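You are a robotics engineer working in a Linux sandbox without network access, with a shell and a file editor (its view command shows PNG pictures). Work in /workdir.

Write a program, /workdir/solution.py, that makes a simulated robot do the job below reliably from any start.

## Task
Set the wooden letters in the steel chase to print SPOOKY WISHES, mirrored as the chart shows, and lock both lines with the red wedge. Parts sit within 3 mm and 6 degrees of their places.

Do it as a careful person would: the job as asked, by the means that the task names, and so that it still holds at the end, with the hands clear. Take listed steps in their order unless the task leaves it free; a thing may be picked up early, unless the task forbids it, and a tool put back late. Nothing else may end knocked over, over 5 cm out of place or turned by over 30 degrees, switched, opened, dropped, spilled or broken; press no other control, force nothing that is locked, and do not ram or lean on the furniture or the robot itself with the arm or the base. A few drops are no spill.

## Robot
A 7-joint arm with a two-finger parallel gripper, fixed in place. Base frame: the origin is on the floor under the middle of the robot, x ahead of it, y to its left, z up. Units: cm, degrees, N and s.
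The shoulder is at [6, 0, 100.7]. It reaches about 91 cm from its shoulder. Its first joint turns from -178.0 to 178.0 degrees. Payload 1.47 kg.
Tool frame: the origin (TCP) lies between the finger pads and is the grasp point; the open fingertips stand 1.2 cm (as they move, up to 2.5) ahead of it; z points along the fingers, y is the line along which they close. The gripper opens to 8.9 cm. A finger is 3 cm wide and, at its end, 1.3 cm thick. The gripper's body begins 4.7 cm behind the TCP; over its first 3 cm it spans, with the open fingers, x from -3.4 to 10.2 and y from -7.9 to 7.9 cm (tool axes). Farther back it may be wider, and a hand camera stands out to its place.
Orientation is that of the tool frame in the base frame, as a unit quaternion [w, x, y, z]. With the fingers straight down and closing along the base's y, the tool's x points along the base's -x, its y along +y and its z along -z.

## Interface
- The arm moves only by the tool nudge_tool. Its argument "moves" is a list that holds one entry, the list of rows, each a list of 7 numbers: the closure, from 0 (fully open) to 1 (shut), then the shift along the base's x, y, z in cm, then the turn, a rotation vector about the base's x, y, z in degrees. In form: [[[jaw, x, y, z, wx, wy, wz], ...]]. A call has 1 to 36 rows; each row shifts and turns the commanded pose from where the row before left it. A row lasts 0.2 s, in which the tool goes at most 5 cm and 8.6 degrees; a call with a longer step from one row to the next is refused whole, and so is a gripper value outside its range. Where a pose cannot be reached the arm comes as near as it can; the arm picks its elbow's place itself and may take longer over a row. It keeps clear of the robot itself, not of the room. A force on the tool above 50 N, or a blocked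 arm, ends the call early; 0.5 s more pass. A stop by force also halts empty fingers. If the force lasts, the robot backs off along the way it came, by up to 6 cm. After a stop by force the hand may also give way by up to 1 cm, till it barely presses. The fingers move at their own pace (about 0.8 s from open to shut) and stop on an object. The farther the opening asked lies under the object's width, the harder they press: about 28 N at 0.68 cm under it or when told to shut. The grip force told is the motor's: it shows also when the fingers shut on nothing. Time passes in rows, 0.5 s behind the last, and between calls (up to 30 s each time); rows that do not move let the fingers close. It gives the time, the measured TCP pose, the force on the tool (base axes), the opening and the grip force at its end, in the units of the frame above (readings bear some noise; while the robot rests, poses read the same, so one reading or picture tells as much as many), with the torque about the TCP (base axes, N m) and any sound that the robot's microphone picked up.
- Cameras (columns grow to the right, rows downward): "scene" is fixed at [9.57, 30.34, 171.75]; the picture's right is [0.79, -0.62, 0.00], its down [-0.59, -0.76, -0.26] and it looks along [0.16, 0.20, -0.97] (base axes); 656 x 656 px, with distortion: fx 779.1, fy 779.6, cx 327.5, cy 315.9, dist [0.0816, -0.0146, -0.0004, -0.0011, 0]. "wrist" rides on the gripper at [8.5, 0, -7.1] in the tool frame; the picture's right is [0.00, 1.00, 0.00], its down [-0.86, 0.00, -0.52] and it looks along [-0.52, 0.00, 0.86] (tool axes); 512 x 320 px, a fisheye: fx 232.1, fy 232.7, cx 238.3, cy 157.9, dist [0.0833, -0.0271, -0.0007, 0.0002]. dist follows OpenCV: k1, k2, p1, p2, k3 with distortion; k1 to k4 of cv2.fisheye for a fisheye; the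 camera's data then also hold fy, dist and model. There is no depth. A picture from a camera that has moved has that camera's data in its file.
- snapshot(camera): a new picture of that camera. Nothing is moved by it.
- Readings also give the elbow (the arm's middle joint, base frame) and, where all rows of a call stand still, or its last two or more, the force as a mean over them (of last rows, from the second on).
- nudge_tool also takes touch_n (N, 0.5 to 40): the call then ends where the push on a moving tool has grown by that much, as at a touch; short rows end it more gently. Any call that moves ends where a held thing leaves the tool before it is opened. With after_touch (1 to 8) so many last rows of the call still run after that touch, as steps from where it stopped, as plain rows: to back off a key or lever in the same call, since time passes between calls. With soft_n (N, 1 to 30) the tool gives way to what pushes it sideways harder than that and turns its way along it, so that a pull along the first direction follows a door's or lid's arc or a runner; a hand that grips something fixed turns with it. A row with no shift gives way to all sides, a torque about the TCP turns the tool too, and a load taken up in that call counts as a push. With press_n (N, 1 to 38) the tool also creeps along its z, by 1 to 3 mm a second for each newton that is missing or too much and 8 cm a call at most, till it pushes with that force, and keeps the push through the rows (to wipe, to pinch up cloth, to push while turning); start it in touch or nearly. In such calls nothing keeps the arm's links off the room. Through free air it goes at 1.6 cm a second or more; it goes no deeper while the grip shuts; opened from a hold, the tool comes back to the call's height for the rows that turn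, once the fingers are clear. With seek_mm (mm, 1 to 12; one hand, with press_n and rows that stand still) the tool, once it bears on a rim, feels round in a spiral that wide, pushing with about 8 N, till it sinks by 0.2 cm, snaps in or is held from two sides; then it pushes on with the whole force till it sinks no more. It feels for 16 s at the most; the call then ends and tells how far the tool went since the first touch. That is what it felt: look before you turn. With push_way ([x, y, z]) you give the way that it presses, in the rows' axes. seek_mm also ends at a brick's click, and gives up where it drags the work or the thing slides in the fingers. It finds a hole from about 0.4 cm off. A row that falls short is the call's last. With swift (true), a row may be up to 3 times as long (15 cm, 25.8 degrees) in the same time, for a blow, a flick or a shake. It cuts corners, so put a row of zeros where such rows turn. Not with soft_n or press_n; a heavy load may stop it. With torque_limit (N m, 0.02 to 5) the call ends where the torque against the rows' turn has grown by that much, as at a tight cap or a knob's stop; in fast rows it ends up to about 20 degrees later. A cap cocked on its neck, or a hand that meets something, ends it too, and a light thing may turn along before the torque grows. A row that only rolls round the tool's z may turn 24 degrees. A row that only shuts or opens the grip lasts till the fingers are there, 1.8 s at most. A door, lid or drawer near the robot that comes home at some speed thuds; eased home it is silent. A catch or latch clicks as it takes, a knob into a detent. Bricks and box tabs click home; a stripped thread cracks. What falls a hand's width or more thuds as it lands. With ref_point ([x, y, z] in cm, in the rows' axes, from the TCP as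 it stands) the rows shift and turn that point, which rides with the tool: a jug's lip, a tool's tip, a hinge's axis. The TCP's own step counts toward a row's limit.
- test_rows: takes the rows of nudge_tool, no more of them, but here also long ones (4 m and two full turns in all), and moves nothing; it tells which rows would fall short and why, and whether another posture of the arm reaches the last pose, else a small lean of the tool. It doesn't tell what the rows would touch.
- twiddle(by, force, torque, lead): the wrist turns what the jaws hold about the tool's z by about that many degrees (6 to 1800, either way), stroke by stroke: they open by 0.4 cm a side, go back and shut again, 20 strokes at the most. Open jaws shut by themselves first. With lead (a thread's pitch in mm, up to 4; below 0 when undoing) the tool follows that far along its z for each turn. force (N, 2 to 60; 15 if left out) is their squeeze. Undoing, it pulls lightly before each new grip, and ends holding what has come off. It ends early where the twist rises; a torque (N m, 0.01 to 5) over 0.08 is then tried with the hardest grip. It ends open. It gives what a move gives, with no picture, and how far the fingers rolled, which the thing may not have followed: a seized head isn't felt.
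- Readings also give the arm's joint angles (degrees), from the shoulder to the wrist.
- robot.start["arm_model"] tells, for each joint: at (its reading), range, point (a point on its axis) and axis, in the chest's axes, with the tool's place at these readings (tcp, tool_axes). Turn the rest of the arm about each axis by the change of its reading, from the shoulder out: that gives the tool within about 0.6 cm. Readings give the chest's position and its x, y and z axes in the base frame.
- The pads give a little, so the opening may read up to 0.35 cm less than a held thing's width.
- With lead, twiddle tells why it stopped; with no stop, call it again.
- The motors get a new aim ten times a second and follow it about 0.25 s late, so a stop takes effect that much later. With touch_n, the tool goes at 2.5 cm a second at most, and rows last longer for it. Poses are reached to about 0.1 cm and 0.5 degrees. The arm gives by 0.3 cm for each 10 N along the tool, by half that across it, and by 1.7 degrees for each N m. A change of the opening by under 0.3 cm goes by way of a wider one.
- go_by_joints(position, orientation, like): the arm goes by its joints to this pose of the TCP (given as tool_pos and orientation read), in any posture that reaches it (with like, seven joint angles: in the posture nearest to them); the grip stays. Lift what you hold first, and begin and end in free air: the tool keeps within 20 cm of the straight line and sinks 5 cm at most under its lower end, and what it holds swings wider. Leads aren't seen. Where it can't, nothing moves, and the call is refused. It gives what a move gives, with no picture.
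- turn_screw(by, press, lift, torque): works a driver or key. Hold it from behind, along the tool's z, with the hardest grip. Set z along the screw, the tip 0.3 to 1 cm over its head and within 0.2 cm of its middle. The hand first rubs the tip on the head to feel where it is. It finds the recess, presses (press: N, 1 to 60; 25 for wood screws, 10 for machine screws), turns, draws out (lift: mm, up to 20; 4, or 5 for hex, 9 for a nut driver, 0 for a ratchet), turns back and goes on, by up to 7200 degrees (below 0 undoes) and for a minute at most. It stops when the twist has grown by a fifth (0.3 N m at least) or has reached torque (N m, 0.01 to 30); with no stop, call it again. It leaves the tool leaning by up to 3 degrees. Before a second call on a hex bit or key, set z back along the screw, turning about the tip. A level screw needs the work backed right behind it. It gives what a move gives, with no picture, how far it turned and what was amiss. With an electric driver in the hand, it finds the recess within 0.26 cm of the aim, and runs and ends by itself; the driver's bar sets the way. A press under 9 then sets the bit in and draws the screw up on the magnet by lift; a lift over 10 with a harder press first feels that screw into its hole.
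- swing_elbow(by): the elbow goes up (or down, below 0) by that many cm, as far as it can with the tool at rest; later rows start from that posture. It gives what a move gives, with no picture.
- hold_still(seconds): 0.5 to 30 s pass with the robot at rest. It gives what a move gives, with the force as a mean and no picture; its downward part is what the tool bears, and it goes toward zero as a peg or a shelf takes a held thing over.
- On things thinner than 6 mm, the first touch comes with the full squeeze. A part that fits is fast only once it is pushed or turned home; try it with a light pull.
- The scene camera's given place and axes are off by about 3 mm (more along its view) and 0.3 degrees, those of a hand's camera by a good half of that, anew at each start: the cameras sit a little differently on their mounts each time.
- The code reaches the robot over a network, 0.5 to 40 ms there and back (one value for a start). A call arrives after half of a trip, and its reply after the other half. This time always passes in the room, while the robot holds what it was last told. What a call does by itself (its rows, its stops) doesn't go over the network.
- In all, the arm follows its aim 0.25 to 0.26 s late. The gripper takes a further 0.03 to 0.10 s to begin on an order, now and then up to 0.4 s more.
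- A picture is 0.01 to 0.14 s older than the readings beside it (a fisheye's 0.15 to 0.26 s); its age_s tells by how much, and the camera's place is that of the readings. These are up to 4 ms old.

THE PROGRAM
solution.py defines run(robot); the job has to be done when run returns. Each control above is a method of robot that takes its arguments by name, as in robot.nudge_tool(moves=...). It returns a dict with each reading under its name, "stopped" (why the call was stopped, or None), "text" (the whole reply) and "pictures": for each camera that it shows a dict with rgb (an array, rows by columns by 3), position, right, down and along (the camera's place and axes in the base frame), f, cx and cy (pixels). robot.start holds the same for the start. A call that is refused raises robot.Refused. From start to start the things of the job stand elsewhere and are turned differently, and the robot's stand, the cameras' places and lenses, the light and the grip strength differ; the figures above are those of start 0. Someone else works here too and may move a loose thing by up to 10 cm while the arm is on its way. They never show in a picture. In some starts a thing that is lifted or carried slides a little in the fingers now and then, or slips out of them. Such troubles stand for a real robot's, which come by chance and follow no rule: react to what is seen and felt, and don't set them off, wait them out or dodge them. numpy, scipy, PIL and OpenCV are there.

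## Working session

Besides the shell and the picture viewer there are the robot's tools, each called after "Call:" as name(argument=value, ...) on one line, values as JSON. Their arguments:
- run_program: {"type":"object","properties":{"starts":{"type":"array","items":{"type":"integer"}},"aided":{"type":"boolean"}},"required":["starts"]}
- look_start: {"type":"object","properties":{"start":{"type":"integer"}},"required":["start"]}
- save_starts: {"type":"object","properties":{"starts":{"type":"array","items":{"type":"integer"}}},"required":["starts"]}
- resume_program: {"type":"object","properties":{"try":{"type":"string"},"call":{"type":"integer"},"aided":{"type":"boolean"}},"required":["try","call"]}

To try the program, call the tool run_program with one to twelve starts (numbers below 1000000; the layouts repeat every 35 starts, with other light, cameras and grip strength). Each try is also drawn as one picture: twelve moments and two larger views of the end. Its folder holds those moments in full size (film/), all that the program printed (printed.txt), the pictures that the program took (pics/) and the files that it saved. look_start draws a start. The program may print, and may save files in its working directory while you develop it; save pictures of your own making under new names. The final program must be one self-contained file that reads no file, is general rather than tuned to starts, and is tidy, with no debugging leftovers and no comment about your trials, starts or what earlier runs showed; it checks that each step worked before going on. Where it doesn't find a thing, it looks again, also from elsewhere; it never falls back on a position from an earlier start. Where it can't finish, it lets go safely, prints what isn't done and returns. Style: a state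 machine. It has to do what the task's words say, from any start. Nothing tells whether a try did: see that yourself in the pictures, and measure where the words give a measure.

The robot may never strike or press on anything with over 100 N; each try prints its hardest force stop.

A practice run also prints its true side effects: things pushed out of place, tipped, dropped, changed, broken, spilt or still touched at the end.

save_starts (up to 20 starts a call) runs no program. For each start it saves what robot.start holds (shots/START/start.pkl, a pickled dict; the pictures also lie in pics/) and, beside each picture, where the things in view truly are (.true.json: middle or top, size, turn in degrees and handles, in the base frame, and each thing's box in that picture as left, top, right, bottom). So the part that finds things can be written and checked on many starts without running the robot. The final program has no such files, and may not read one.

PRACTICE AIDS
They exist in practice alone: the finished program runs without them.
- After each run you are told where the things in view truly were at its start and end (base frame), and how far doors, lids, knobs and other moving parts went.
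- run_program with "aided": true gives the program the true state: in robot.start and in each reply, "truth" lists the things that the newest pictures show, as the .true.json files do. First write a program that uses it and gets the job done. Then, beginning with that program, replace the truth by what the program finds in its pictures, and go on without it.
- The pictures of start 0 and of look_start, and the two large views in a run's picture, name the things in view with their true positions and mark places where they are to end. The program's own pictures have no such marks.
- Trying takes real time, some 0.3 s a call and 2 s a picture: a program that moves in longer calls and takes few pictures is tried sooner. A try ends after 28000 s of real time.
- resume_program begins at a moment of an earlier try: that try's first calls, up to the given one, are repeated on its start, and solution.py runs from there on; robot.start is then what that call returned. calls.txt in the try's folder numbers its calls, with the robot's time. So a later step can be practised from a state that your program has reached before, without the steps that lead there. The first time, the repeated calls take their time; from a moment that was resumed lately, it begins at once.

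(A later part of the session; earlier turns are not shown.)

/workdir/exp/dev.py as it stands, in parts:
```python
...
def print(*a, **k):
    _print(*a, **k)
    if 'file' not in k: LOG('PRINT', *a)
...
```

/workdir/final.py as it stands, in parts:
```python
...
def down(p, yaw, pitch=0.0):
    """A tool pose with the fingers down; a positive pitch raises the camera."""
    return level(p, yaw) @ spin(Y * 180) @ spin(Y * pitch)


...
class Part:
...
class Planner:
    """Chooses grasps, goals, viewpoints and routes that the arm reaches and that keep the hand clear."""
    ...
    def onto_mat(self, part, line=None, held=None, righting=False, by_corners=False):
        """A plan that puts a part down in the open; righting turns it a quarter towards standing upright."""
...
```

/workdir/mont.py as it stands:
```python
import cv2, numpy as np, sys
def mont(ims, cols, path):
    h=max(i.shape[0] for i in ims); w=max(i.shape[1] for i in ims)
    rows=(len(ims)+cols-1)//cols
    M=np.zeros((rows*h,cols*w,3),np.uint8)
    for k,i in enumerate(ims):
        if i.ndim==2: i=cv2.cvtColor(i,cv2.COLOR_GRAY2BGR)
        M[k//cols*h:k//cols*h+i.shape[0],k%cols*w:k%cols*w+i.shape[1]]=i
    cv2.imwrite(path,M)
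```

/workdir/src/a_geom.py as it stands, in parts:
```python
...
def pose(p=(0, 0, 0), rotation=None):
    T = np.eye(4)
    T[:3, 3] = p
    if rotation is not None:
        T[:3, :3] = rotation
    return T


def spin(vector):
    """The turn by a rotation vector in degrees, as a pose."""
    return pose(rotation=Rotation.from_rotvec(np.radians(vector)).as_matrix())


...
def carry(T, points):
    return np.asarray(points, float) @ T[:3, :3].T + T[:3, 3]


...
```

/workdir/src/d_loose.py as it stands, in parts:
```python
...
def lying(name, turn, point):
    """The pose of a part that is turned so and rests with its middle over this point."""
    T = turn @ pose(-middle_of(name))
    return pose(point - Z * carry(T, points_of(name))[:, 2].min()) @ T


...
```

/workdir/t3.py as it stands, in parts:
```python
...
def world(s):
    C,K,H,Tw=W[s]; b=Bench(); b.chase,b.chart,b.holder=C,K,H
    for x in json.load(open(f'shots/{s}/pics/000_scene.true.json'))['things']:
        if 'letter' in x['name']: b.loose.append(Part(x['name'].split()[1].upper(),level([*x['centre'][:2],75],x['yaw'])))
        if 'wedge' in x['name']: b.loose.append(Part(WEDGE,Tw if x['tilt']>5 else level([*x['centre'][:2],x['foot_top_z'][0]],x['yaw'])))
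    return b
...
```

```bash
cd /workdir && cat src/d_loose.py src/d_letters.py src/d_find.py
```

```text
# ---------------------------------------------------------------- parts in any position

@functools.cache
def points_of(name):
    return np.concatenate([solid.surface(0.4) for solid in SHAPES[name]])


def middle_of(name):
    return Z * points_of(name)[:, 2].max() / 2


def colour_of(name):
    return SHAPES[name][0].material


def lying(name, turn, point):
    """The pose of a part that is turned so and rests with its middle over this point."""
    T = turn @ pose(-middle_of(name))
    return pose(point - Z * carry(T, points_of(name))[:, 2].min()) @ T


def stray_colour(view, colour, known):
    """Where a picture shows this colour and no known thing accounts for it."""
    owners = [(T, solid) for T, solid in known if solid.material in (colour, "card")]
    return view.colours[colour] * view.clear(owners)


def stray_spots(view, colour, known, step=0.25):
    """The places on the bench where something unknown of this colour lies."""
    span = min(32.0, 1.3 * (view.eye[2] - BENCH_HEIGHT))
    plane = view.eye * [1, 1, 0] + grid((-span, span), (-span, span), BENCH_HEIGHT + 1.4, step)
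    stray = view.sample(stray_colour(view, colour, known), plane) > 0.5
    labels, count = ndimage.label(ndimage.binary_opening(ndimage.binary_closing(stray, iterations=4), iterations=2))
    blobs = [plane[labels == label + 1] for label in range(count)]
    return [blob.mean(0) for blob in sorted(blobs, key=len, reverse=True) if 1.5 < len(blob) * step ** 2 < 60]


class Sight:
    """What some pictures show round one point, to be compared with a part in a given pose."""

    def __init__(self, views, name, point, known, margin=1.0):
        self.name, self.point, self.obstacles, self.samples = name, point, Obstacles(known), []
        self.size = np.linalg.norm(points_of(name) - middle_of(name), axis=1).max()
        colour, half = colour_of(name), self.size + margin
        for view in views:
            facing = pose(point, Rotation.align_vectors([view.eye - point], [Z])[0].as_matrix())
            targets = carry(facing, patch((-half, half), (-half, half), 0, half / 20))
            targets = targets[view.sample(view.lit, targets) > 0.9]
            material, behind = cast(known + view.hand, view.eye, targets)
            images = (view.colours[colour], view.colours["ink"] * (name != WEDGE), stray_colour(view, colour, known))
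            own, ink, stray = (view.sample(image, targets) for image in images)
            explained = np.select([material == colour, material == "ink", material == "", np.isin(material, ON_CHART)],
                                  [own, 1 - own, 1 - own - ink, 1], 1 - own)
            self.samples.append((view.eye, targets, behind, own - explained, ink - explained, stray))

    def centre(self):
        """The point where the things that nothing known accounts for line up in all the pictures."""
        points = np.concatenate([patch((-3, 3), (-3, 3), z, 0.4) for z in np.arange(0.6, 5, 0.4)])
        points += [*self.point[:2], BENCH_HEIGHT]
        support = -0.01 * points[:, 2]
        for eye, targets, _, own, ink, _ in self.samples:
            gain = np.maximum(own, ink)
            rays = (targets - eye)[gain > 0.2]
            off = (rays ** 2).sum(1) - (unit(points - eye) @ rays.T) ** 2
            support += np.log(1 + np.exp(-off / self.size ** 2 * 1.5) @ gain[gain > 0.2])
        return points[support.argmax()]

    def compare(self, T):
        """How much more of the pictures a part in this pose accounts for, and how much there is to account for."""
        gain, extent = 0.0, 5.0
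        for eye, targets, behind, own, ink, stray in self.samples:
            material, depth = cast(placed(T, SHAPES[self.name]), eye, targets)
            shows = depth < behind
            gain += np.where(material == "ink", ink, own)[shows].sum()
            extent += shows.sum() + stray[~shows].sum()
        return gain, extent

    def likeness(self, T):
        return np.divide(*self.compare(T))

    def merit(self, T):
        """The gain, less for a part that floats or sinks into something."""
        gap = self.obstacles.clearance(carry(T, points_of(self.name)))
        return self.compare(T)[0] * (1 - 0.2 * max(0.0, abs(gap) - 0.1))

    def settle(self, T, steps, effort):
        """Shifts and turns a part, at first by these steps, to where it fits the pictures best."""
        moves, frame = np.diag(steps)[np.flatnonzero(steps)], pose(carry(T, middle_of(self.name)))

        def moved(amounts):
            return frame @ pose(amounts @ moves[:, :3]) @ spin(amounts @ moves[:, 3:]) @ inv(frame) @ T

        simplex = np.eye(len(moves) + 1)[:, 1:]
        return moved(optimize.minimize(lambda amounts: -self.merit(moved(amounts)), simplex[0], method="Nelder-Mead",
                                       options=dict(initial_simplex=simplex, maxfev=effort, xatol=0.1, fatol=2)).x)


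def laid_flat(name, T, obstacles):
    """The pose with the nearest face down, resting on whatever lies under the part."""
    up = T[:3, :3] @ nearest_axis(T[2, :3])
    turn = pose(rotation=Rotation.align_vectors([Z], [up])[0].as_matrix() @ T[:3, :3])
    T = lying(name, turn, np.r_[carry(T, middle_of(name))[:2], BENCH_HEIGHT])
    core = carry(T, middle_of(name)) + (carry(T, points_of(name)) - carry(T, middle_of(name))) * [0.7, 0.7, 1]
    height = next(z for z in np.arange(0, 30, 0.05) if obstacles.clearance(core + Z * z) > -0.03)
    return raised(T, height)


def find_loose(views, name, spot, known):
    """How a part lies near this spot, flat on a face or leaning; gives likeness and pose."""
    middle = Sight(views, name, spot, known, margin=3).centre()
    sight = Sight(views, name, middle, known, margin=1.5)
    ups = [up for up in itertools.product((-1, 0, 1), repeat=3)
           if 0 < np.abs(up).sum() < 3 and (name not in EITHER_WAY or up[:2] >= (0, 0))]
    poses = [level(middle, yaw) @ pose(rotation=Rotation.align_vectors([Z], [up])[0].as_matrix()) @ pose(-middle_of(name))
             for up in ups for yaw in range(0, 360, 20)]
    for count, steps, effort in ((20, (0.5, 0.5, 0.5, 0, 0, 0), 20), (8, (0.4, 0.4, 0.4, 15, 15, 15), 100),
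                                 (4, (0.3, 0.3, 0.3, 10, 10, 10), 150)):
        poses = [sight.settle(T, steps, effort) for T in sorted(poses, key=sight.merit)[-count:]]
    flats = [sight.settle(laid_flat(name, T, sight.obstacles), (0.3, 0.3, 0, 0, 0, 8), 50) for T in poses]
    leaning, flat = max(poses, key=sight.merit), max(flats, key=sight.merit)
    alone = sight.obstacles.distance(carry(leaning, points_of(name))) > 0.6
    if alone or sight.merit(flat) > 0.95 * sight.merit(leaning):
        T = fit(views, flat, SHAPES[name], (0.3, 0.3, 0, 0, 0, 4), known, name, reaches=(3, 2))[0]
    else:
        T = fit(views, leaning, SHAPES[name], (0.2, 0.2, 0.2, 5, 5, 5), known, name, reaches=(3, 2))[0]
    return sight.likeness(T), T
# ---------------------------------------------------------------- reading the letters

def on_face(letter, points, margin):
    return (abs(points[..., 0]) < WIDTHS[letter] / 2 + margin) & (abs(points[..., 1]) < BODY / 2 + margin)


@functools.cache
def stencils(size, step):
    """Every letter at every 15 degrees: names, where its face lies, and its normalised brightness."""
    names, masks, faces = list(itertools.product(GLYPHS, range(0, 360, 15))), [], []
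    cells = patch(*[(-size * step / 2 + 0.01, size * step / 2 - 0.01)] * 2, 0, step)
    for letter, yaw in names:
        own = carry(spin(-Z * yaw), cells)
        masks.append(on_face(letter, own, 0.2))
        face = -read(cv2.GaussianBlur(glyph_image(letter), (0, 0), 3), (own - CANVAS[0, 0]) / 0.04)
        faces.append(unit((face - face[masks[-1]].mean()) * masks[-1]))
    return names, np.float32(masks), np.float32(faces)


def match_letter(view, letter, T, margin=0.15):
    """Slides and turns a block till its letter lies on the picture; gives the pose and the correlation.

    So much of a margin round the block's face is compared too.
    """
    eye = carry(inv(T), view.eye) - Z * TYPE_HIGH
    slant = eye[:2] / eye[2] / 0.04
    sweep = lambda image, depths: np.max([cv2.warpAffine(image, np.c_[np.eye(2), depth * slant], image.shape)
                                          for depth in depths], 0)
    ink = sweep(glyph_image(letter), np.linspace(0, TYPE_HIGH - SHOULDER, 3))
    body = sweep(np.float32(on_face(letter, CANVAS, 0)), np.linspace(TYPE_HIGH - SHOULDER, 1.2, 5))
    blur = 1.1 * view.pixel_size(carry(T, Z * TYPE_HIGH)) / 0.04
    ink, outside = (cv2.GaussianBlur(image, (0, 0), blur) for image in (ink, 1 - np.maximum(ink, body)))
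    dy, dx = np.gradient(ink, 0.04)
    used = on_face(letter, CANVAS, margin) & (np.indices(ink.shape) % 2 == 0).all(0)
    swing = np.radians(CANVAS[..., 0] * dy - CANVAS[..., 1] * dx)
    layers = (ink, 1 - ink - outside, outside, ndimage.laplace(ink), dx, dy, swing)
    basis = np.column_stack([layer[used] for layer in layers])
    solver = np.linalg.pinv(basis)
    for _ in range(7):
        weights = solver @ view.sample(view.rgb[..., 0], carry(T, CANVAS[used]))
        x, y, turn = np.clip(weights[4:] / max(weights[1] - weights[0], 10), [-0.2, -0.2, -6], [0.2, 0.2, 6])
        T = T @ level([x, y, 0], turn)
    R, G, B = (view.sample(view.rgb[..., c], carry(T, CANVAS[used])) for c in range(3))
    seen, flat = np.c_[R, R - B, R - G], basis[:, :4]
    weights = np.linalg.lstsq(flat, seen, rcond=None)[0]
    x, y = CANVAS[used, :2].T * (flat @ weights)[:, 0]
    shaded = np.c_[flat, x, y]
    unexplained = seen - shaded @ np.linalg.lstsq(shaded, seen, rcond=None)[0]
    agree = np.sqrt(max(0, 1 - unexplained.var(0).sum() / (seen.var(0).sum() + 1e-6)))
    black, wood = weights[:2] / max(weights[1, 0], 30)
    inked = black[0] < 0.75 and abs(black[1]) < 0.14 and abs(black[2]) < 0.08 and 0.16 < wood[1] < 0.6
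    return T, float(agree * inked)


def read_block(view, T):
    """The letter that an upright block near this pose shows best, as score, letter and pose."""
    tries = [(*match_letter(view, letter, T @ spin(Z * turn), 0), letter)
             for letter in GLYPHS for turn in range(0, 360, 90)]
    T, score, letter = max(tries, key=lambda found: found[1])
    return score, letter, T


def find_letters(view, clear, size=25, step=0.16):
    """The blocks that stand upright on the bench, each as score, letter and pose."""
    span = min(32.0, 1.5 * (view.eye[2] - BENCH_HEIGHT))
    plane = view.eye * [1, 1, 0] + grid((-span, span), (-span, span), BENCH_HEIGHT + TYPE_HIGH, step)
    pixels = view.project(plane)
    bright = read(view.rgb[..., 0], pixels)
    wood = ndimage.uniform_filter(read(view.colours["wood"], pixels), 23)
    dark = ndimage.uniform_filter(bright, 11) < 0.97 * ndimage.uniform_filter(bright, 23)
    whole = ndimage.minimum_filter(read(clear, pixels), 15, mode="constant") > 0.9
    rows, columns = np.nonzero((wood > 0.04) & dark & whole)
    patches = np.lib.stride_tricks.sliding_window_view(np.pad(bright, size // 2), (size, size))
    patches = patches[rows, columns].reshape(-1, size * size) - 128
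    names, masks, faces = stencils(size, step)
    spread = patches ** 2 @ masks.T - (patches @ masks.T) ** 2 / masks.sum(1)
    scores = patches @ faces.T / np.sqrt(spread + 40 * masks.sum(1))
    places, best, blocks = plane[rows, columns] - Z * TYPE_HIGH, scores.max(1, initial=0), []
    while best.max(initial=0) > 0.55:
        near = np.linalg.norm(places - places[best.argmax()], axis=1) < 1.2
        best[near] = 0
        tries = [(*match_letter(view, names[k][0], level(places[near][scores[near, k].argmax()], names[k][1])),
                  names[k][0]) for k in np.argsort(-scores[near].max(0))[:10]]
        T, score, letter = max(tries, key=lambda found: found[1])
        if score > 0.78:
            best[on_face(letter, carry(inv(T), places), 0.4)] = 0
            blocks.append((score, letter, T))
    return blocks


# ---------------------------------------------------------------- finding things

def ring(x, y, z, step):
    """Points round a level rectangle with these half sides."""
    inner = grid((-x, x), (-y, y), z, step)
    sides = [inner[0] * [1, 0, 1] + s * y * Y for s in (-1, 1)] + [inner[:, 0] * [0, 1, 1] + s * x * X for s in (-1, 1)]
    return np.concatenate(sides)


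def on_chart(*patches):
    return carry(CHART_FACE, np.concatenate([patch(xs, ys, 0, 2.0) for xs, ys in patches]))


CHASE_MARKS = (
    ("steel", ring(7.6, 4.45, RIM, 1.2)),
    ("steel", patch((-4.5, 6.6), (0, 0), RIM, 1.0)),
    ("pale", np.concatenate([patch((-5.5, 5.5), (y, y), 1.0, 1.0) for y, _ in LINES])),
    ("pale", patch((-6.1, -6.1), (-0.5, 0.5), 1.0, 0.5)),
    ("mat", ring(9.8, 6.2, 0.5, 1.5)),
)
CHART_MARKS = (
    ("steel", on_chart(((-9, 9), (2.2, 2.2)), ((-6, 8), (7.8, 7.8)), ((9.8, 9.8), (2.2, 13.4)))),
    ("steel", on_chart(((-9, 9), (13.5, 13.5)), ((-9.9, -9.9), (2.2, 13.4)))),
    ("red", on_chart(((-8, -8), (3.8, 11.9)))),
    ("pale", on_chart(((-11.8, -11.8), (2.2, 13.4)), ((11.8, 11.8), (2.2, 13.4)), ((-10, 10), (0.7, 0.7)))),
)
HOLDER_MARKS = (
    *(("wood", patch((x, x), (-2.4, 2.4), 1.7, 0.6)) for x in (-1.45, 1.45)),
    *(("wood", patch((-0.8, 0.8), (y, y), 1.7, 0.4)) for y in (-4.5, 4.5)),
    ("mat", ring(2.9, 5.8, 0.5, 1.0)),
)
ON_BENCH = (1, 1, 0, 0, 0, 5)


def find_mat(views):
    """The middle and heading of the mat within reach, or None."""
    plane = grid((-85, 95), (-90, 90), BENCH_HEIGHT, 1.0)
    purple = np.max([view.sample(view.colours["mat"] * view.lit, plane) for view in views], 0) > 0.6
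    purple = ndimage.binary_closing(ndimage.binary_opening(purple), iterations=5)
    labels, count = ndimage.label(ndimage.binary_opening(purple, iterations=3))
    if not count:
        return None
    nearness = np.linalg.norm(plane - views[0].eye, axis=2) ** -3 * (np.hypot(*plane[..., :2].T).T < 85)
    points = plane[labels == 1 + ndimage.sum(nearness, labels, range(1, count + 1)).argmax()]
    middle, (length, width), heading = cv2.minAreaRect(np.float32(points[:, :2]))
    return level([*middle, BENCH_HEIGHT], heading + 90 * (length < width)) if len(points) > 200 else None


def find_chase(views, mat):
    T, score = search(views, CHASE_MARKS, mat, 40, range(0, 360, 5), 0.5)
    T, share = fit(views, T, CHASE, ON_BENCH, reaches=(7, 5, 3, 2))
    return T if score > 0.6 and share > 0.45 else None


def find_chart(views, chase):
    T, score = search(views, CHART_MARKS, chase @ pose(Y * 12), 22, range(-60, 61, 4), 0.5)
    T, share = fit(views, T, CHART, ON_BENCH, reaches=(8, 5, 3, 2))
    return T if score > 0.5 and share > 0.45 else None


def find_holder(views, chase, hidden):
    T, score = search(views, HOLDER_MARKS, chase @ pose(X * 25), 24, range(0, 180, 6), 0.4, hidden)
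    T, share = fit(views, T, HOLDER, ON_BENCH, reaches=(8, 5, 3, 2))
    return T if score > 0.5 and share > 0.4 else None
```

```bash
cd /workdir && cat exp/dev.py exp/drops.py && cat vv.py && cat t3.py && cat t9.py && ls runs
```

```text
# ================================================================ development wrapper
import pickle, time, traceback
np.set_printoptions(suppress=True, precision=2, linewidth=200)
_log = open('log.txt', 'w'); _J = None; _n = [0]; _t = [0.0]
def LOG(*a): print(*a, file=_log, flush=True)
def _uv(T):
    C = _J.bench.chase
    if C is None: return '%s yaw %.1f' % (T[:3, 3], yaw_of(T))
    return '%s yaw %.1f tilt %.0f' % (carry(inv(C), T[:3, 3]), wrap(yaw_of(T) - yaw_of(C)), tilt_of(T))
class Spy:
    def __init__(s, r): s.r = r; s.start = r.start; s.Refused = r.Refused; s.calls = 0; s.truth = None
    def __getattr__(s, name):
        def f(**k):
            out = getattr(s.r, name)(**k); s.calls += 1
            if name == 'snapshot': s.pic = out['pictures'][k['camera']]; s.truth = out.get('truth')
            elif name == 'test_rows':
                if 'would fall short' in out: LOG('    #%d test' % s.calls, str(out['would fall short'])[:140])
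            else:
                _t[0] = out['time']; w, *v = out['orientation']; T = pose(out['tool_pos'], Rotation.from_quat([*v, w]).as_matrix())
                C = _J.bench.chase; R = np.eye(3) if C is None else C[:3, :3]
                LOG('    #%d %.0fs' % (s.calls, out['time']), name if name != 'nudge_tool' else 'n%d' % len(k['moves'][0]), k.get('touch_n', ''), _uv(T), 'F', (np.array(out['ft_force']) @ R).round(0), 'op', out['opening'],
                    'J', np.round(out['joint angles']).astype(int)[[2, 5, 6]], (out['stopped'] or '')[:70], 'SHORT' * ('out of reach' in out['text']), *[v for k2, v in out.items() if 'sound' in k2])
            return out
        return f
def _wrap_state(name):
    f = getattr(Job, name)
    def g(self):
        p = self.plan; t0 = time.process_time()
        LOG('%s %s' % (name.upper(), p.part.name if p else ''))
        r = f(self); p = self.plan
        if name in ('choose', 'approach', 'put_aside') and p: LOG('  plan', p.part.name, _uv(p.part.pose), '| G', p.grasp.tool[:3, 3], 'yaw %.1f tilt %.1f' % (yaw_of(p.grasp.tool), 180 - tilt_of(p.grasp.tool)), 'op %.1f' % p.opening, '| goal', _uv(p.goal), p.final, 'cpu %.1f' % (time.process_time() - t0))
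        if name in ('survey', 'search'): LOG('  loose', *['%s%s%.0f/%.2f' % (q.name, self.bench.local(q.middle)[:2].round(0), tilt_of(q.pose), q.trust) for q in self.bench.loose], 'missing', self.bench.missing())
        if name == 'locate' and self.bench.chase is not None: LOG('  chase', self.bench.chase[:3, 3], yaw_of(self.bench.chase), 'chart', _uv(self.bench.chart))
        if name == 'check': LOG('  slack %.2f' % max(map(self.bench.slack, (0, 1)), key=abs))
        return r
    g.__name__ = name; setattr(Job, name, g)
for _s in 'locate survey search choose approach grasp bring put_aside insert slide set_down release check close_gap recover retire'.split():
    _wrap_state(_s)
_look = Arm.look
def _look2(self, empty=True):
    assert _n[0] < 260, 'too many views'
    v = _look(self, empty); _n[0] += 1; b = _J.bench; P = lambda q: (q.name, q.pose, q.trust)
    pickle.dump(dict(pic=self.robot.pic, camera=v.camera, tool=v.tool, opening=self.opening, truth=self.robot.truth, chase=b.chase, chart=b.chart, holder=b.holder,
                     loose=[P(q) for q in b.loose], lines=[[P(q) for q in l] for l in b.lines], plan=_J.plan and (P(_J.plan.part), _J.plan.grasp.tool, _J.plan.goal, _J.plan.line)), open('v%03d.pkl' % _n[0], 'wb'))
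    LOG('    #%d view %d' % (self.robot.calls, _n[0]), np.median(self.mount_errors, 0) if _n[0] in (1, 12) and self.mount_errors else '')
    return v
Arm.look = _look2
def _spy(name, show):
    f = globals()[name]
    def g(*a, **k):
        r = f(*a, **k); LOG('     ', name, show(a, r)); return r
    globals()[name] = g
def _true(name, T):
    t = _J.robot.truth or []; t = t.get('things', t) if isinstance(t, dict) else t; c = carry(T, Z * (2 if name == WEDGE else 1.15))
    t = [x for x in t if ('wedge' if name == WEDGE else 'letter ' + name.lower()) in x['name']]
    if not t: return ''
    x = min(t, key=lambda x: np.linalg.norm(x['centre'] - c)); return 'err %.1f t%.0f/%s' % (np.linalg.norm(x['centre'] - c), tilt_of(T), x['tilt'])
_spy('find_loose', lambda a, r: '%s %.2f %s | %s spot %s' % (a[1], r[0], _true(a[1], r[1]), _uv(r[1]), a[2].tolist()))
_spy('read_block', lambda a, r: '%.2f %s %s flip %.3f' % (r[0], r[1], _uv(r[2]), r[0] - match_letter(a[0], r[1], r[2] @ spin(Z * 180), 0)[1]))
_print = print
def print(*a, **k):
    _print(*a, **k)
    if 'file' not in k: LOG('PRINT', *a)
def run(robot):
    global _J
    global MOST_TROUBLES
    MOST_TROUBLES = 14
    _J = Job(Spy(robot))
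    try: _J.run()
    except Exception: print(traceback.format_exc()[-900:])
    print('time %.0f calls %d views %d' % (_t[0], _J.robot.calls, _n[0]))

# ---- practice only: let go of the part on purpose part-way along a carry
_rng = np.random.default_rng(); _drops = [0]; _bring = Job.bring; _dropped = set()
def _bring2(self):
    p = self.plan
    if p.final and _drops[0] < DROPS and id(p.part) not in _dropped and _rng.random() < CHANCE and not p.part.handled:
        goal = raised(p.goal @ p.grasp.tool, HOVER); stops = self.planner.route(goal, p.part, p.grasp)
        poses = [T for A, B in zip((self.arm.aim, *stops), stops) if max(apart(A, B)) > 0.01 for T in leg(A, B, 4.0) + [B]]
        k = int(len(poses) * _rng.uniform(0.1, 1.0) ** 0.6); _drops[0] += 1
        self.arm.follow(poses[:max(k - 2, 0)]); rest = poses[max(k - 2, 0):k + 2]
        rows = self.arm.rows(rest)
        for r in rows[1:]: r[0] = 1 - (p.grasp.width + 0.7) / WIDEST
        self.arm.jaw = rows[-1][0]; self.arm.note(self.robot.nudge_tool(moves=[rows])); self.arm.take_over()
        LOG('PRINT DROP', _uv(self.arm.tool)[:22])
        raise Trouble('x')
    return _bring(self)
_bring2.__name__ = 'bring'; Job.bring = _bring2
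DROPS, CHANCE = 5, 0.4
from tv import *
def load(run,n):
    c=L(f'runs/{run}/v{n:03d}.pkl'); v=View(c['pic'],c['camera'],c['tool'],c['opening']); v.c=c; return v
def plain(v,z=2,crop=None): return draw(v,[],z,crop)
def around(v,p,w=160,h=120):
    u=v.project(np.array(p)); return (int(np.clip(u[0]-w/2,0,512-w)),int(np.clip(u[1]-h/2,0,320-h)),w,h)
def truth(v,name=''):
    C=v.c['chase']; t=v.c['truth']
    if t is None: return []
    if isinstance(t,dict): t=t.get('things',t)
    return [x for x in t if name in x['name']]
if __name__=='__main__':
    run=sys.argv[1]; z=float(sys.argv[2]); ns=[int(a) for a in sys.argv[3:]]
    ims=[]
    for n in ns:
        im=plain(load(run,n),z); cv2.putText(im,str(n),(5,20),0,.7,(0,255,255),2); ims.append(im)
    mont(ims,2 if len(ims)<=6 else 3,'m.png')
def bench_of(v):
    b=Bench(); c=v.c; b.chase,b.chart,b.holder=c['chase'],c['chart'],c['holder']
    b.loose=[Part(*q) for q in c['loose']]; b.lines=tuple([Part(*q) for q in l] for l in c['lines']); return b
from tv import *
from types import SimpleNamespace as NS
W=L('world010.pkl')
def world(s):
    C,K,H,Tw=W[s]; b=Bench(); b.chase,b.chart,b.holder=C,K,H
    for x in json.load(open(f'shots/{s}/pics/000_scene.true.json'))['things']:
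        if 'letter' in x['name']: b.loose.append(Part(x['name'].split()[1].upper(),level([*x['centre'][:2],75],x['yaw'])))
        if 'wedge' in x['name']: b.loose.append(Part(WEDGE,Tw if x['tilt']>5 else level([*x['centre'][:2],x['foot_top_z'][0]],x['yaw'])))
    return b
if __name__=='__main__':
  for s in [int(a) for a in sys.argv[1:]] or W:
    b=world(s); arm=NS(aim=b.chase@down([20,0,20],270,22),opening=4.,can_reach=lambda st:True); P=Planner(arm,b); t0=time.time(); out=[]
    for _ in range(16):
        if not b.wanted(): break
        name,line=b.wanted()[0]; part=[p for p in b.loose if p.name==name][0]
        plan=P.into_chase(part,line,not part.handled) or (tilt_of(part.pose)>45 and P.onto_mat(part,line,righting=True)) or P.onto_mat(part,line) or P.onto_mat(part,line,by_corners=True)
        if not plan: out.append(name+' NONE'); break
        g=plan.grasp.tool; pit=np.degrees(np.arcsin(plan.pick[2,0]))
        try:
            arm.opening=plan.opening; r1=P.route(raised(plan.pick,APPROACH)); arm.aim=raised(plan.pick,APPROACH); arm.opening=plan.grasp.width
            r2=P.route(raised(plan.goal@g,HOVER),part,plan.grasp); arm.aim=raised(plan.goal@g,HOVER); hh=max((T@inv(g))[2,3] for T in r2)-75
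        except Trouble:
            hh=-1; O=Obstacles(b.scene(part)); print('  fail',name,arm.opening==plan.opening,[(b.local(T[:3,3]),round(wrap(yaw_of(T)-yaw_of(b.chase))),[round(O.clearance(q),2) for q in hand_at(T,arm.opening)]) for T in (arm.aim,raised(plan.pick,APPROACH),raised(plan.goal@g,HOVER))])
        intr=b.intrusion(hand_at(plan.pick,plan.opening)[1])
        out.append('%s%s%s%d%s%s'%(name[0],'' if plan.final else '>mat','x' if abs(g[1,1])<.7 else '|',round(pit),' h%.0f'%hh if hh>6 or hh<0 else '',' i%.0f'%intr if intr>.5 else ''))
        if plan.final:
            b.loose.remove(part)
            if line is None: b.wedge=part
            else: part.pose=b.chase@pose([b.line_end(line)-WIDTHS[name]/2,LINES[line][0],BED]); b.lines[line].append(part)
        else: part.pose=plan.goal; part.handled=True
    print(s,', '.join(out),round(time.time()-t0))
from vv import *
def trial(run,ns,name,spot=None,ims=None):
    views=[load(run,n) for n in ns]; b=bench_of(views[-1]); b.loose=[p for p in b.loose if p.name!=name or name!=WEDGE]
    if spot is None: spot=b.strays(views,colour_of(name))[0]
    t0=time.time(); s,T=find_loose(views,name,np.array(spot),b.scene()); c=carry(T,Z*(2 if name==WEDGE else 1.15))
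    xs=[x for v in views for x in truth(v,'wedge' if name==WEDGE else 'letter '+name.lower())]; x=min(xs,key=lambda x:np.linalg.norm(x['centre']-c))
    print(run,ns[0],name,'%.2f'%s,'err',(c-x['centre']).round(1),'tilt %.0f/%s'%(tilt_of(T),x['tilt']),'flat %.0f'%np.degrees(np.arccos(abs(T[2,:3]).max())),b.local(c).round(1),'%.0fs'%(time.time()-t0))
    if ims is not None:
        for v in views:
            im=plain(v,4)
            for so in SHAPES[name]:
                cv2.polylines(im,[cv2.convexHull(np.int32(4*(v.project(carry(T,so.corners))+.5)))],True,(0,255,0),1)
            if name in GLYPHS and carry(inv(T),v.eye)[2]>2.3: cv2.polylines(im,[np.int32(4*(v.project(carry(T,np.c_[r,np.full(len(r),2.3)]))+.5)) for r in GLYPHS[name]],True,(0,255,255),1)
            w=110 if name==WEDGE else 64; x0,y0,w,h=around(v,c,w,w); ims.append(cv2.resize(im[4*y0:4*(y0+h),4*x0:4*(x0+w)],(256,256)))
    return T
if __name__=='__main__':
    ims=[]
    trial('015_start32',(92,93,94),WEDGE,ims=ims); trial('015_start32',(99,100,101),WEDGE,ims=ims); trial('015_start32',(6,7,8),WEDGE,ims=ims)
    mont(ims,6,'m.png')
002_start1
004_start0
005_start0
006_start0
007_start0
008_start0
009_start0
010_start1
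010_start15
010_start19
010_start20
010_start22
010_start25
010_start26
010_start29
010_start3
010_start32
010_start4
010_start5
011_start0
012_start0
013_start0
014_start0
015_start15
015_start20
015_start32
015_start5
016_start0
017_start0
018_start0
019_start15
019_start2
019_start5
019_start7
```

```bash
cd /workdir && cat src/c_view.py; cat tv.py
```

```text
# ---------------------------------------------------------------- pictures

MAT_HUE = (0.105, 0.285)  # the purple mat's log(R/G) and log(B/G) under white light

# For the edge between an inner and an outer material: a mix of R, G, B that rises outwards.
CONTRAST = {
    ("steel", "bed"): (0.3, 0.5, 0.2),
    ("steel", ""): (1.0, -0.3, 0.0),
    ("steel", "wood"): (1.0, 0.0, -1.0),
    ("slate", "card"): (0.3, 0.5, 0.2),
    ("ink", "wood"): (0.7, 0.3, 0.0),
    **{("wood", outer): (-1.0, 0.0, 1.0) for outer in ("", "bed", "steel")},
    **{("red", outer): (-1.0, 1.0, 0.0) for outer in ("", "bed", "steel", "wood")},
    **{("finger", outer): (0.3, 0.5, 0.2) for outer in ("", "bed")},
}


def ramp(x, low, high):
    return np.clip((x - low) / (high - low), 0, 1)


def camera_of(picture):
    axes = np.column_stack([picture["right"], picture["down"], picture["along"]])
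    return pose(picture["position"], Rotation.from_matrix(axes).as_matrix())


class View:
    """A picture, white-balanced on the mat, with its camera and the hand that shows in it."""

    def __init__(self, picture, camera, tool=None, opening=WIDEST):
        self.lens = {key: picture[key] for key in ("f", "fy", "cx", "cy", "dist", "model")}
        self.camera, self.tool, self.opening = camera, tool, opening
        self.hand = [] if tool is None else placed(tool, hand_shape(round(opening, 2)))
        rgb = np.asarray(picture["rgb"], np.float32)
        smooth = cv2.GaussianBlur(rgb, (0, 0), 0.7) + 6
        a, b = np.log(smooth[..., 0] / smooth[..., 1]), np.log(smooth[..., 2] / smooth[..., 1])
        grey = smooth.mean(2)
        purple = (a + b > 0.24) & (b > 0.1) & (a < 0.45) & (grey > 0.35 * np.percentile(grey, 90))
        cast_a = cast_b = 0.0
        brightness = np.percentile(grey, 75)
        if purple.mean() > 0.01:
            cast_a, cast_b = np.median(a[purple]) - MAT_HUE[0], np.median(b[purple]) - MAT_HUE[1]
            brightness = np.median(grey[purple])
        a, b, grey = a - cast_a, b - cast_b, grey / brightness
        self.rgb = rgb * np.float32(np.exp([-cast_a, 0, -cast_b]) * 150 / brightness)
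        red = ramp(a, 0.4, 0.7)
        mat = ramp(a + b, 0.18, 0.3) * ramp(b, 0.1, 0.2) * (1 - red)
        wood = ramp(a - b + 0.08 * np.minimum(grey, 1), 0.23, 0.36) * ramp(-b, 0.04, 0.12) * ramp(grey, 0.15, 0.3) * (1 - red)
        steel = ramp(b - a, 0.1, 0.18) * ramp(-a, 0.0, 0.06) * ramp(grey, 0.15, 0.25)
        plain = (1 - red) * (1 - mat) * (1 - wood)
        self.colours = dict(red=red, mat=mat, wood=wood, steel=steel, ink=plain * ramp(grey, 0.8, 0.6),
                            pale=plain * (1 - steel) * ramp(grey, 0.6, 0.9))
        border = ndimage.binary_opening(rgb.max(2) < 4, iterations=2)
        self.lit = ndimage.binary_erosion(~border, iterations=3)

    @property
    def eye(self):
        return self.camera[:3, 3]

    def project(self, points):
        x, y, z = np.moveaxis(carry(inv(self.camera), points), -1, 0)
        lens, k = self.lens, self.lens["dist"]
        if lens["model"] == "fisheye":
            radius = np.hypot(x, y) + 1e-9
            angle = np.arctan2(radius, z)
            scale = angle * np.polyval([*k[3::-1], 1], np.minimum(angle, 1.4) ** 2) / radius
        else:
            z = np.maximum(z, 1e-3)
            scale = np.polyval([k[1], k[0], 1], np.minimum((x * x + y * y) / z ** 2, 1)) / z
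        return np.stack([lens["f"] * x * scale + lens["cx"], lens["fy"] * y * scale + lens["cy"]], -1)

    def sample(self, image, points):
        return read(image, self.project(points))

    def pixel_size(self, point):
        return np.linalg.norm(point - self.eye) / self.lens["f"]

    def cover(self, scene):
        """The pixels that these solids fill."""
        mask = np.zeros(self.lit.shape, np.uint8)
        for T, solid in scene:
            ring = cv2.convexHull(np.int32(16 * self.project(carry(T, solid.corners))))
            cv2.fillConvexPoly(mask, ring, 1, shift=4)
        return mask > 0

    def clear(self, scene=()):
        """The pixels that neither the hand nor these solids hide."""
        return self.lit & ~ndimage.binary_dilation(self.cover(self.hand + list(scene)), iterations=2)


def search(views, marks, around, span, yaws, step, hidden=()):
    """Slides and turns coloured marks over the bench; gives the best pose and the share that agrees.

    marks holds groups of (colour, points in the thing's frame); each group counts the same.
    """
    reach = int(max(np.hypot(*points[:, :2].T).max() for _, points in marks) / step) + 1
    half = (int(span / step) + reach + 0.25) * step
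    clear = [view.clear(hidden) for view in views]
    layers = {}
    for colour, points in marks:
        for z in set(points[:, 2].round(1)):
            plane = carry(around, grid((-half, half), (-half, half), z, step))
            pixels = [view.project(plane) for view in views]
            seen = sum(read(mask, at) for mask, at in zip(clear, pixels))
            found = sum(read(view.colours[colour] * mask, at) for view, mask, at in zip(views, clear, pixels))
            layers[colour, z] = (found + 0.05) / (seen + 0.2)
    size, best = len(plane) - 2 * reach, (-1.0, None)
    for yaw in yaws:
        score = np.zeros((size, size), np.float32)
        for colour, points in marks:
            cells = np.rint(carry(spin(Z * yaw), points)[:, :2] / step).astype(int) + reach
            for (i, j), z in zip(cells, points[:, 2].round(1)):
                score += layers[colour, z][j:j + size, i:i + size] / (len(points) * len(marks))
        row, column = np.unravel_index(score.argmax(), score.shape)
        if score[row, column] > best[0]:
            place = step * (np.array([column, row]) - (size - 1) / 2)
            best = (float(score[row, column]), around @ level([*place, 0], yaw))
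    return best[1], best[0]


def glyph_edges(letter, eye, step):
    """Points on the border of a raised letter as seen from eye, and the outward direction at each."""
    points, outward = [], []
    for index, ring in enumerate(GLYPHS[letter]):
        sense = np.sign(cv2.contourArea(np.float32(ring), oriented=True)) * (-1 if index else 1)
        for a, b in zip(ring, np.roll(ring, -1, 0)):
            count = int(np.linalg.norm(b - a) / step + 0.3)
            away = sense * np.cross([*(b - a), 0], Z)
            z = SHOULDER if away @ (eye - [*a, SHOULDER]) > 0 else TYPE_HIGH
            normal = unit(np.cross([*(b - a), 0], [*a, z] - eye))
            for k in range(count):
                points.append([*(a + (b - a) * (k + 0.5) / count), z])
                outward.append(normal * np.sign(normal @ away))
    return np.array(points), np.array(outward)


def visible_edges(view, T, solids, letter, others):
    """The edges of a body that should show: points and outward directions in its frame, and colour mixes."""
    eye, own_eye = view.eye, carry(inv(T), view.eye)
    pixel = view.pixel_size(T[:3, 3])
    scene = placed(T, solids) + list(others) + view.hand
    edges = [(*solid.outline(own_eye, 3 * pixel), solid) for solid in solids]
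    points, outward = (np.concatenate([edge[i] for edge in edges]) for i in (0, 1))
    inner = np.concatenate([[solid.material] * len(p) for p, _, solid in edges])
    P, N = carry(T, points), outward @ T[:3, :3].T
    material, depth = cast(scene, eye, np.concatenate([P - 0.02 * N, P + 0.03 * N, P + 2.5 * pixel * N]))
    (within, near, far), depth = material.reshape(3, -1), depth[:len(P)]
    own_depth = np.concatenate([solid.entry(own_eye, unit(p - 0.02 * n - own_eye)) for p, n, solid in edges])
    shows = (within == inner) & (near == far) & (depth > own_depth - 0.01)
    mixes = np.array([CONTRAST.get(pair, (0, 0, 0)) for pair in zip(inner, near)]).reshape(-1, 3) * shows[:, None]
    if letter in GLYPHS and own_eye[2] > TYPE_HIGH + 0.3 * np.linalg.norm(own_eye):
        p, n = glyph_edges(letter, own_eye, 2.5 * pixel)
        shows = cast(scene, eye, carry(T, p))[1] > np.linalg.norm(p - own_eye, axis=1) - 0.1
        points, outward = np.r_[points, p], np.r_[outward, n]
        mixes = np.r_[mixes, np.outer(shows, CONTRAST["ink", "wood"])]
    keep = mixes.any(1) & (view.sample(view.lit, carry(T, points)) > 0.99)
    return points[keep], outward[keep], mixes[keep]


def edge_offsets(view, P, N, mixes, reach):
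    """How many pixels outwards each edge lies in the picture, whether it was found, and pixels to a cm."""
    at = view.project(P)
    along = unit(view.project(P + 0.01 * np.cross(N, unit(P - view.eye))) - at)
    across = along[:, ::-1] * [1, -1]
    scale = ((view.project(P + 0.01 * N) - at) * across).sum(1) / 0.01
    across *= np.sign(scale)[:, None]
    steps = np.arange(-reach - 1, reach + 1.01, 0.25)
    pixels = at[:, None, None] + steps[:, None, None] * across[:, None, None] \
        + np.array([-0.8, 0, 0.8])[:, None] * along[:, None, None]
    profile = sum(read(view.rgb[..., c], pixels).mean(2) * mixes[:, c, None] for c in range(3))
    slope = 4 * ndimage.gaussian_filter1d(profile, 2.5, axis=1, order=1)
    peak = slope[:, 4:-4].argmax(1) + 4
    before, top, after = (slope[np.arange(len(P)), peak + k] for k in (-1, 0, 1))
    offset = steps[peak] + 0.25 * np.clip((before - after) / (2 * (before - 2 * top + after) - 1e-9), -1, 1)
    return offset, (top > 2.0) & (top >= before) & (top >= after), abs(scale)


def fit(views, T, solids, spread, others=(), letter=None, axes=None, reaches=(5, 3, 2, 2)):
    """Moves a body till its edges lie on those in the pictures; gives its pose and the share that do.

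    spread is how far it may be off: three shifts (cm) and three turns (degrees), along and about
    the base's axes or the given ones.
    """
    frame = pose(T[:3, 3], None if axes is None else axes[:3, :3])
    own, total, spread = inv(frame) @ T, np.zeros(6), np.maximum(spread, 1e-4)
    share = 0.0
    for turn, reach in enumerate(reaches):
        if turn % 2 == 0:
            edges = [visible_edges(view, T, solids, letter, others) for view in views]
        rows, offsets, count = [np.zeros((0, 6))], [np.zeros(0)], 0
        for view, (points, outward, mixes) in zip(views, edges):
            if len(points):
                P, N = carry(T, points), outward @ T[:3, :3].T
                offset, found, scale = edge_offsets(view, P, N, mixes, reach)
                lever = np.radians(np.cross(P - T[:3, 3], N))
                rows.append((np.c_[N @ frame[:3, :3], lever @ frame[:3, :3]] * scale[:, None])[found])
                offsets.append(offset[found])
                count += len(points)
        J, miss = np.concatenate(rows) * spread, np.concatenate(offsets)
        if len(miss) < 10:
            return T, 0.0
        change = np.zeros(6)
        for width in np.geomspace(reach / 2, 0.4, 6):
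            weighted = J.T / (1 + ((miss - J @ change) / width) ** 2) / 0.7 ** 2
            change = np.linalg.solve(weighted @ J + np.eye(6), weighted @ miss - total / spread)
        total += change * spread
        T = frame @ pose(total[:3]) @ spin(total[3:]) @ own
        share = np.sum(abs(miss - J @ change) < 0.8) / count
    return T, share


import pickle,json,time,glob,sys
for f in sorted(glob.glob('src/[a-g]_*.py')): exec(compile(open(f).read(),f,'exec'))
from mont import mont
L=lambda p:pickle.load(open(p,'rb'))
def toolof(c):
    q=c['orientation']; return pose(c['tool_pos'],Rotation.from_quat([*q[1:],q[0]]).as_matrix())
def mkview(f,fix=np.eye(4)):
    c=L(f); T=toolof(c); o=c['opening'] or 8.9
    v=View(c,T@fix@inv(T)@camera_of(c),placed(T,finger_shape(o)+link_shape(o))); v.tool=T; v.c=c; v.opening=o; return v
def draw(v,items,z=2,crop=None):
    im=cv2.resize(np.clip(255*(v.rgb[:,:,::-1]/255)**.75,0,255).astype(np.uint8),None,fx=z,fy=z,interpolation=cv2.INTER_CUBIC)
    for T,solids,letter,others in items:
        if T is None: continue
        p,n,m=visible_edges(v,T,solids,letter,others)
        for u in v.project(carry(T,p)): cv2.circle(im,(int((u[0]+.5)*z*16-8),int((u[1]+.5)*z*16-8)),14,(0,255,0),-1,cv2.LINE_AA,4)
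    if crop: x,y,w,h=crop; im=im[int(y*z):int((y+h)*z),int(x*z):int((x+w)*z)]
    return im
NOM=pose([8.48,0,-7.05],np.column_stack([Y,[-np.cos(np.radians(31.1)),0,-np.sin(np.radians(31.1))],[-np.sin(np.radians(31.1)),0,np.cos(np.radians(31.1))]]))
def mkview(f,fix=np.eye(4)):
    c=L(f); T=toolof(c); o=c['opening'] or 8.9
    T[:3,3]=(T[:3,3]+(camera_of(c)@inv(NOM))[:3,3])/2
    v=View(c,T@fix@NOM,T,o); v.c=c; v.opening=o; return v
np.set_printoptions(suppress=True,precision=2,linewidth=150)
def ff(v):
    h=v.hand; v.hand=placed(v.tool,link_shape(v.opening))
    T,share=fit([v],v.tool,finger_shape(v.opening),(.3,.3,.3,0,0,0),others=(),axes=v.tool,reaches=(7,5,3,2)); v.hand=h
    return inv(T)@v.tool,share
```

```bash
cd /workdir && for s in 5 15 2 7; do ./lg.sh 019_start$s; done
```

```text
019_start5: [wedge] sea[wedge 0.80 err 0.1 t0/0] #33 S [0.93S f0.009]|0 <<#47 DROP [5.77 2.1  7.01]>> sea[S 0.79 err 0.3 t176/90] S|0 #84 P  <<#89 approach: P is not where it was seen>> rec #90 P [0.88P]|20 <<#104 DROP [2.89 2.3  7.15]>> #105 P [0.00S f0.000] <<#110 approach: P is not where it was seen>> rec sea[P 0.76 err 0.1 t90/90] #131 P |90>mat set P|10 O|30 O|60 #225 K [0.95K]x0 i(1.76) clo(0.67) clo(0.46) clo(0.29) #286 Y [0.97Y]|20>mat set #547 Y [0.96Y]|0>mat set <<#557 set_down: Y met something on its way down>> rec sea {#565 1189s n9  [19.15  0.25 15.27]  row 6: SLIP; the co} <<#565 search: stopped>> rec sea[Y 0.67 err 0.1 t0/0] #581 Y [0.91Y]x0>mat set #1548 Y [0.97Y]x0>mat <<#1552 Not finished. Set so far: SPOOK / -; the wedge is not in.>> <<#1552 time 3537 calls 1552 views 153>>
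019_start15: [wedge] sea[wedge 0.78 err 0.1 t0/0] #33 S [0.92S f0.007]x0 #38 S [0.92S f0.012]x0 i(0.01) #59 P [0.97P]x0 i(2.01) clo(-0.03) #90 O [0.89O]x20 i(2.23) clo(-0.00) #124 O [0.91O]x0 {#137 235s n15  [18.41 -2.37  8.01]  row 11: SLIP; the c} <<#137 bring: row 1 steps farther than a row can; nothing moved>> rec sea #142 O [0.93O]x0 <<#156 DROP [11.64  3.82  9.48] ya>> sea[O 0.74 err 0.2 t180/90] #173 O |120>mat #183 O |170>mat set #550 O |90>mat set <<#560 set_down: O met something on its way down>> rec put set <<#566 set_down: O met something on its way down>> rec put set <<#572 set_down: O met something on its way down>> rec put set <<#578 set_down: O met something on its way down>> rec put set <<#584 set_down: O met something on its way down>> rec put 
019_start2: [wedge] sea[wedge 0.76 err 0.0 t0/0] #33 S  <<#38 approach: S is not where it was seen>> rec #39 S [0.89S f0.008]x0 <<#53 DROP [6.16 2.12 6.96]>> sea[S 0.80 err 0.2 t180/180] #70 S |120>mat #75 S |120>mat set #1080 S |90>mat <<#1088 bring: S has left the fingers>> rec {#1089 2616s n7  [25.    4.6   5.55]  row 1: SLIP; the c} <<#1089 recover: stopped>> rec sea[S 0.76 err 0.1 t90/90] #1106 S |90>mat set #1458 S |90>mat set <<#1471 Not finished. Set so far: - / -; the wedge is not in.>> <<#1471 time 3553 calls 1471 views 134>>
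019_start7: [wedge] sea[wedge 0.77 err 0.1 t0/0] #33 S [0.91S f0.004]|0 <<#47 DROP [15.97 -0.46  6.87] ya>> sea[S 0.69 err 0.2 t90/90] #64 S  <<#70 approach: S is not where it was seen>> rec sea[S] sea[S 0.70 err 0.1 t90/90] #139 S x30>mat set S|0 #177 P [0.97P]|0 <<#191 DROP [3.34 2.51 6.81]>> sea[P 0.44 err 0.1 t0/0] #208 P [0.94P]|0 <<#222 DROP [3.31 2.5  7.24]>> sea[P 0.44 err 0.1 t0/0] #239 P [0.95P]|0 <<#253 DROP [3.29 2.4  7.25]>> sea[P 0.46 err 0.1 t0/0] P|0* O|0 #311 O [0.82O]|0 i(0.09) K|0 #351 Y [0.97Y]|0 <<#365 DROP [-5.13  2.27  7.04] ya>> sea[Y 0.88 err 0.1 t151/90] #386 Y x150>mat set #1268 Y x90>mat <<#1273 grasp: the fingers met something on the way down to Y>> rec sea[Y 0.49 err 0.1 t90/90] #1290 Y x100>mat set Y|0 W|0 I|20 S|20 H|30 E|0 S|0 #1468 wedge |0 i(-0.04) <<#1493 DONE>> <<#1493 time 3078 calls 1493 views 173>>
```

```bash
cd /workdir && cat > t11.py <<'EOF'
from t3 import *
rng=np.random.default_rng(0)
def fake(b): return NS(aim=b.chase@down([20,0,20],270,22),opening=4.,can_reach=lambda st:True)
if __name__=='__main__':
  s=int(sys.argv[1]); 
  for name in sys.argv[2]:
    out=[]
    for up in (X,Y,-Z):
      for yaw in (0,90,180,270):
        b=world(s); b.loose=[]; P=Planner(fake(b),b)
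        turn=spin(Z*yaw)@pose(rotation=Rotation.align_vectors([Z],[up])[0].as_matrix())
        part=Part(name,lying(name,pose(rotation=b.chase[:3,:3])@turn,carry(b.chase,[18,2,0]))); b.loose.append(part)
        t0=time.time(); plan=P.onto_mat(part,None,righting=True)
        out.append('-' if not plan else '%d'%round(np.degrees(np.arcsin(plan.pick[2,0]))))
      out.append('|')
    print(name,*out,'%.1f'%(time.time()-t0))
EOF
python t11.py 5 SOYWI
```

```text
S -30 60 -30 -30 | 60 -30 -30 -30 | -30 -30 -30 -30 | 1.6
O -30 60 -30 -30 | 60 -30 -30 -30 | -30 -30 -30 -30 | 1.3
Y -30 60 -30 -30 | 60 -30 -30 -30 | -30 -30 -30 -30 | 1.6
W -30 60 -30 -30 | 60 -30 -30 -30 | -30 -30 -30 -30 | 1.5
I 60 60 60 - | 60 -30 -30 -30 | -30 -30 -30 -30 | 1.2
```

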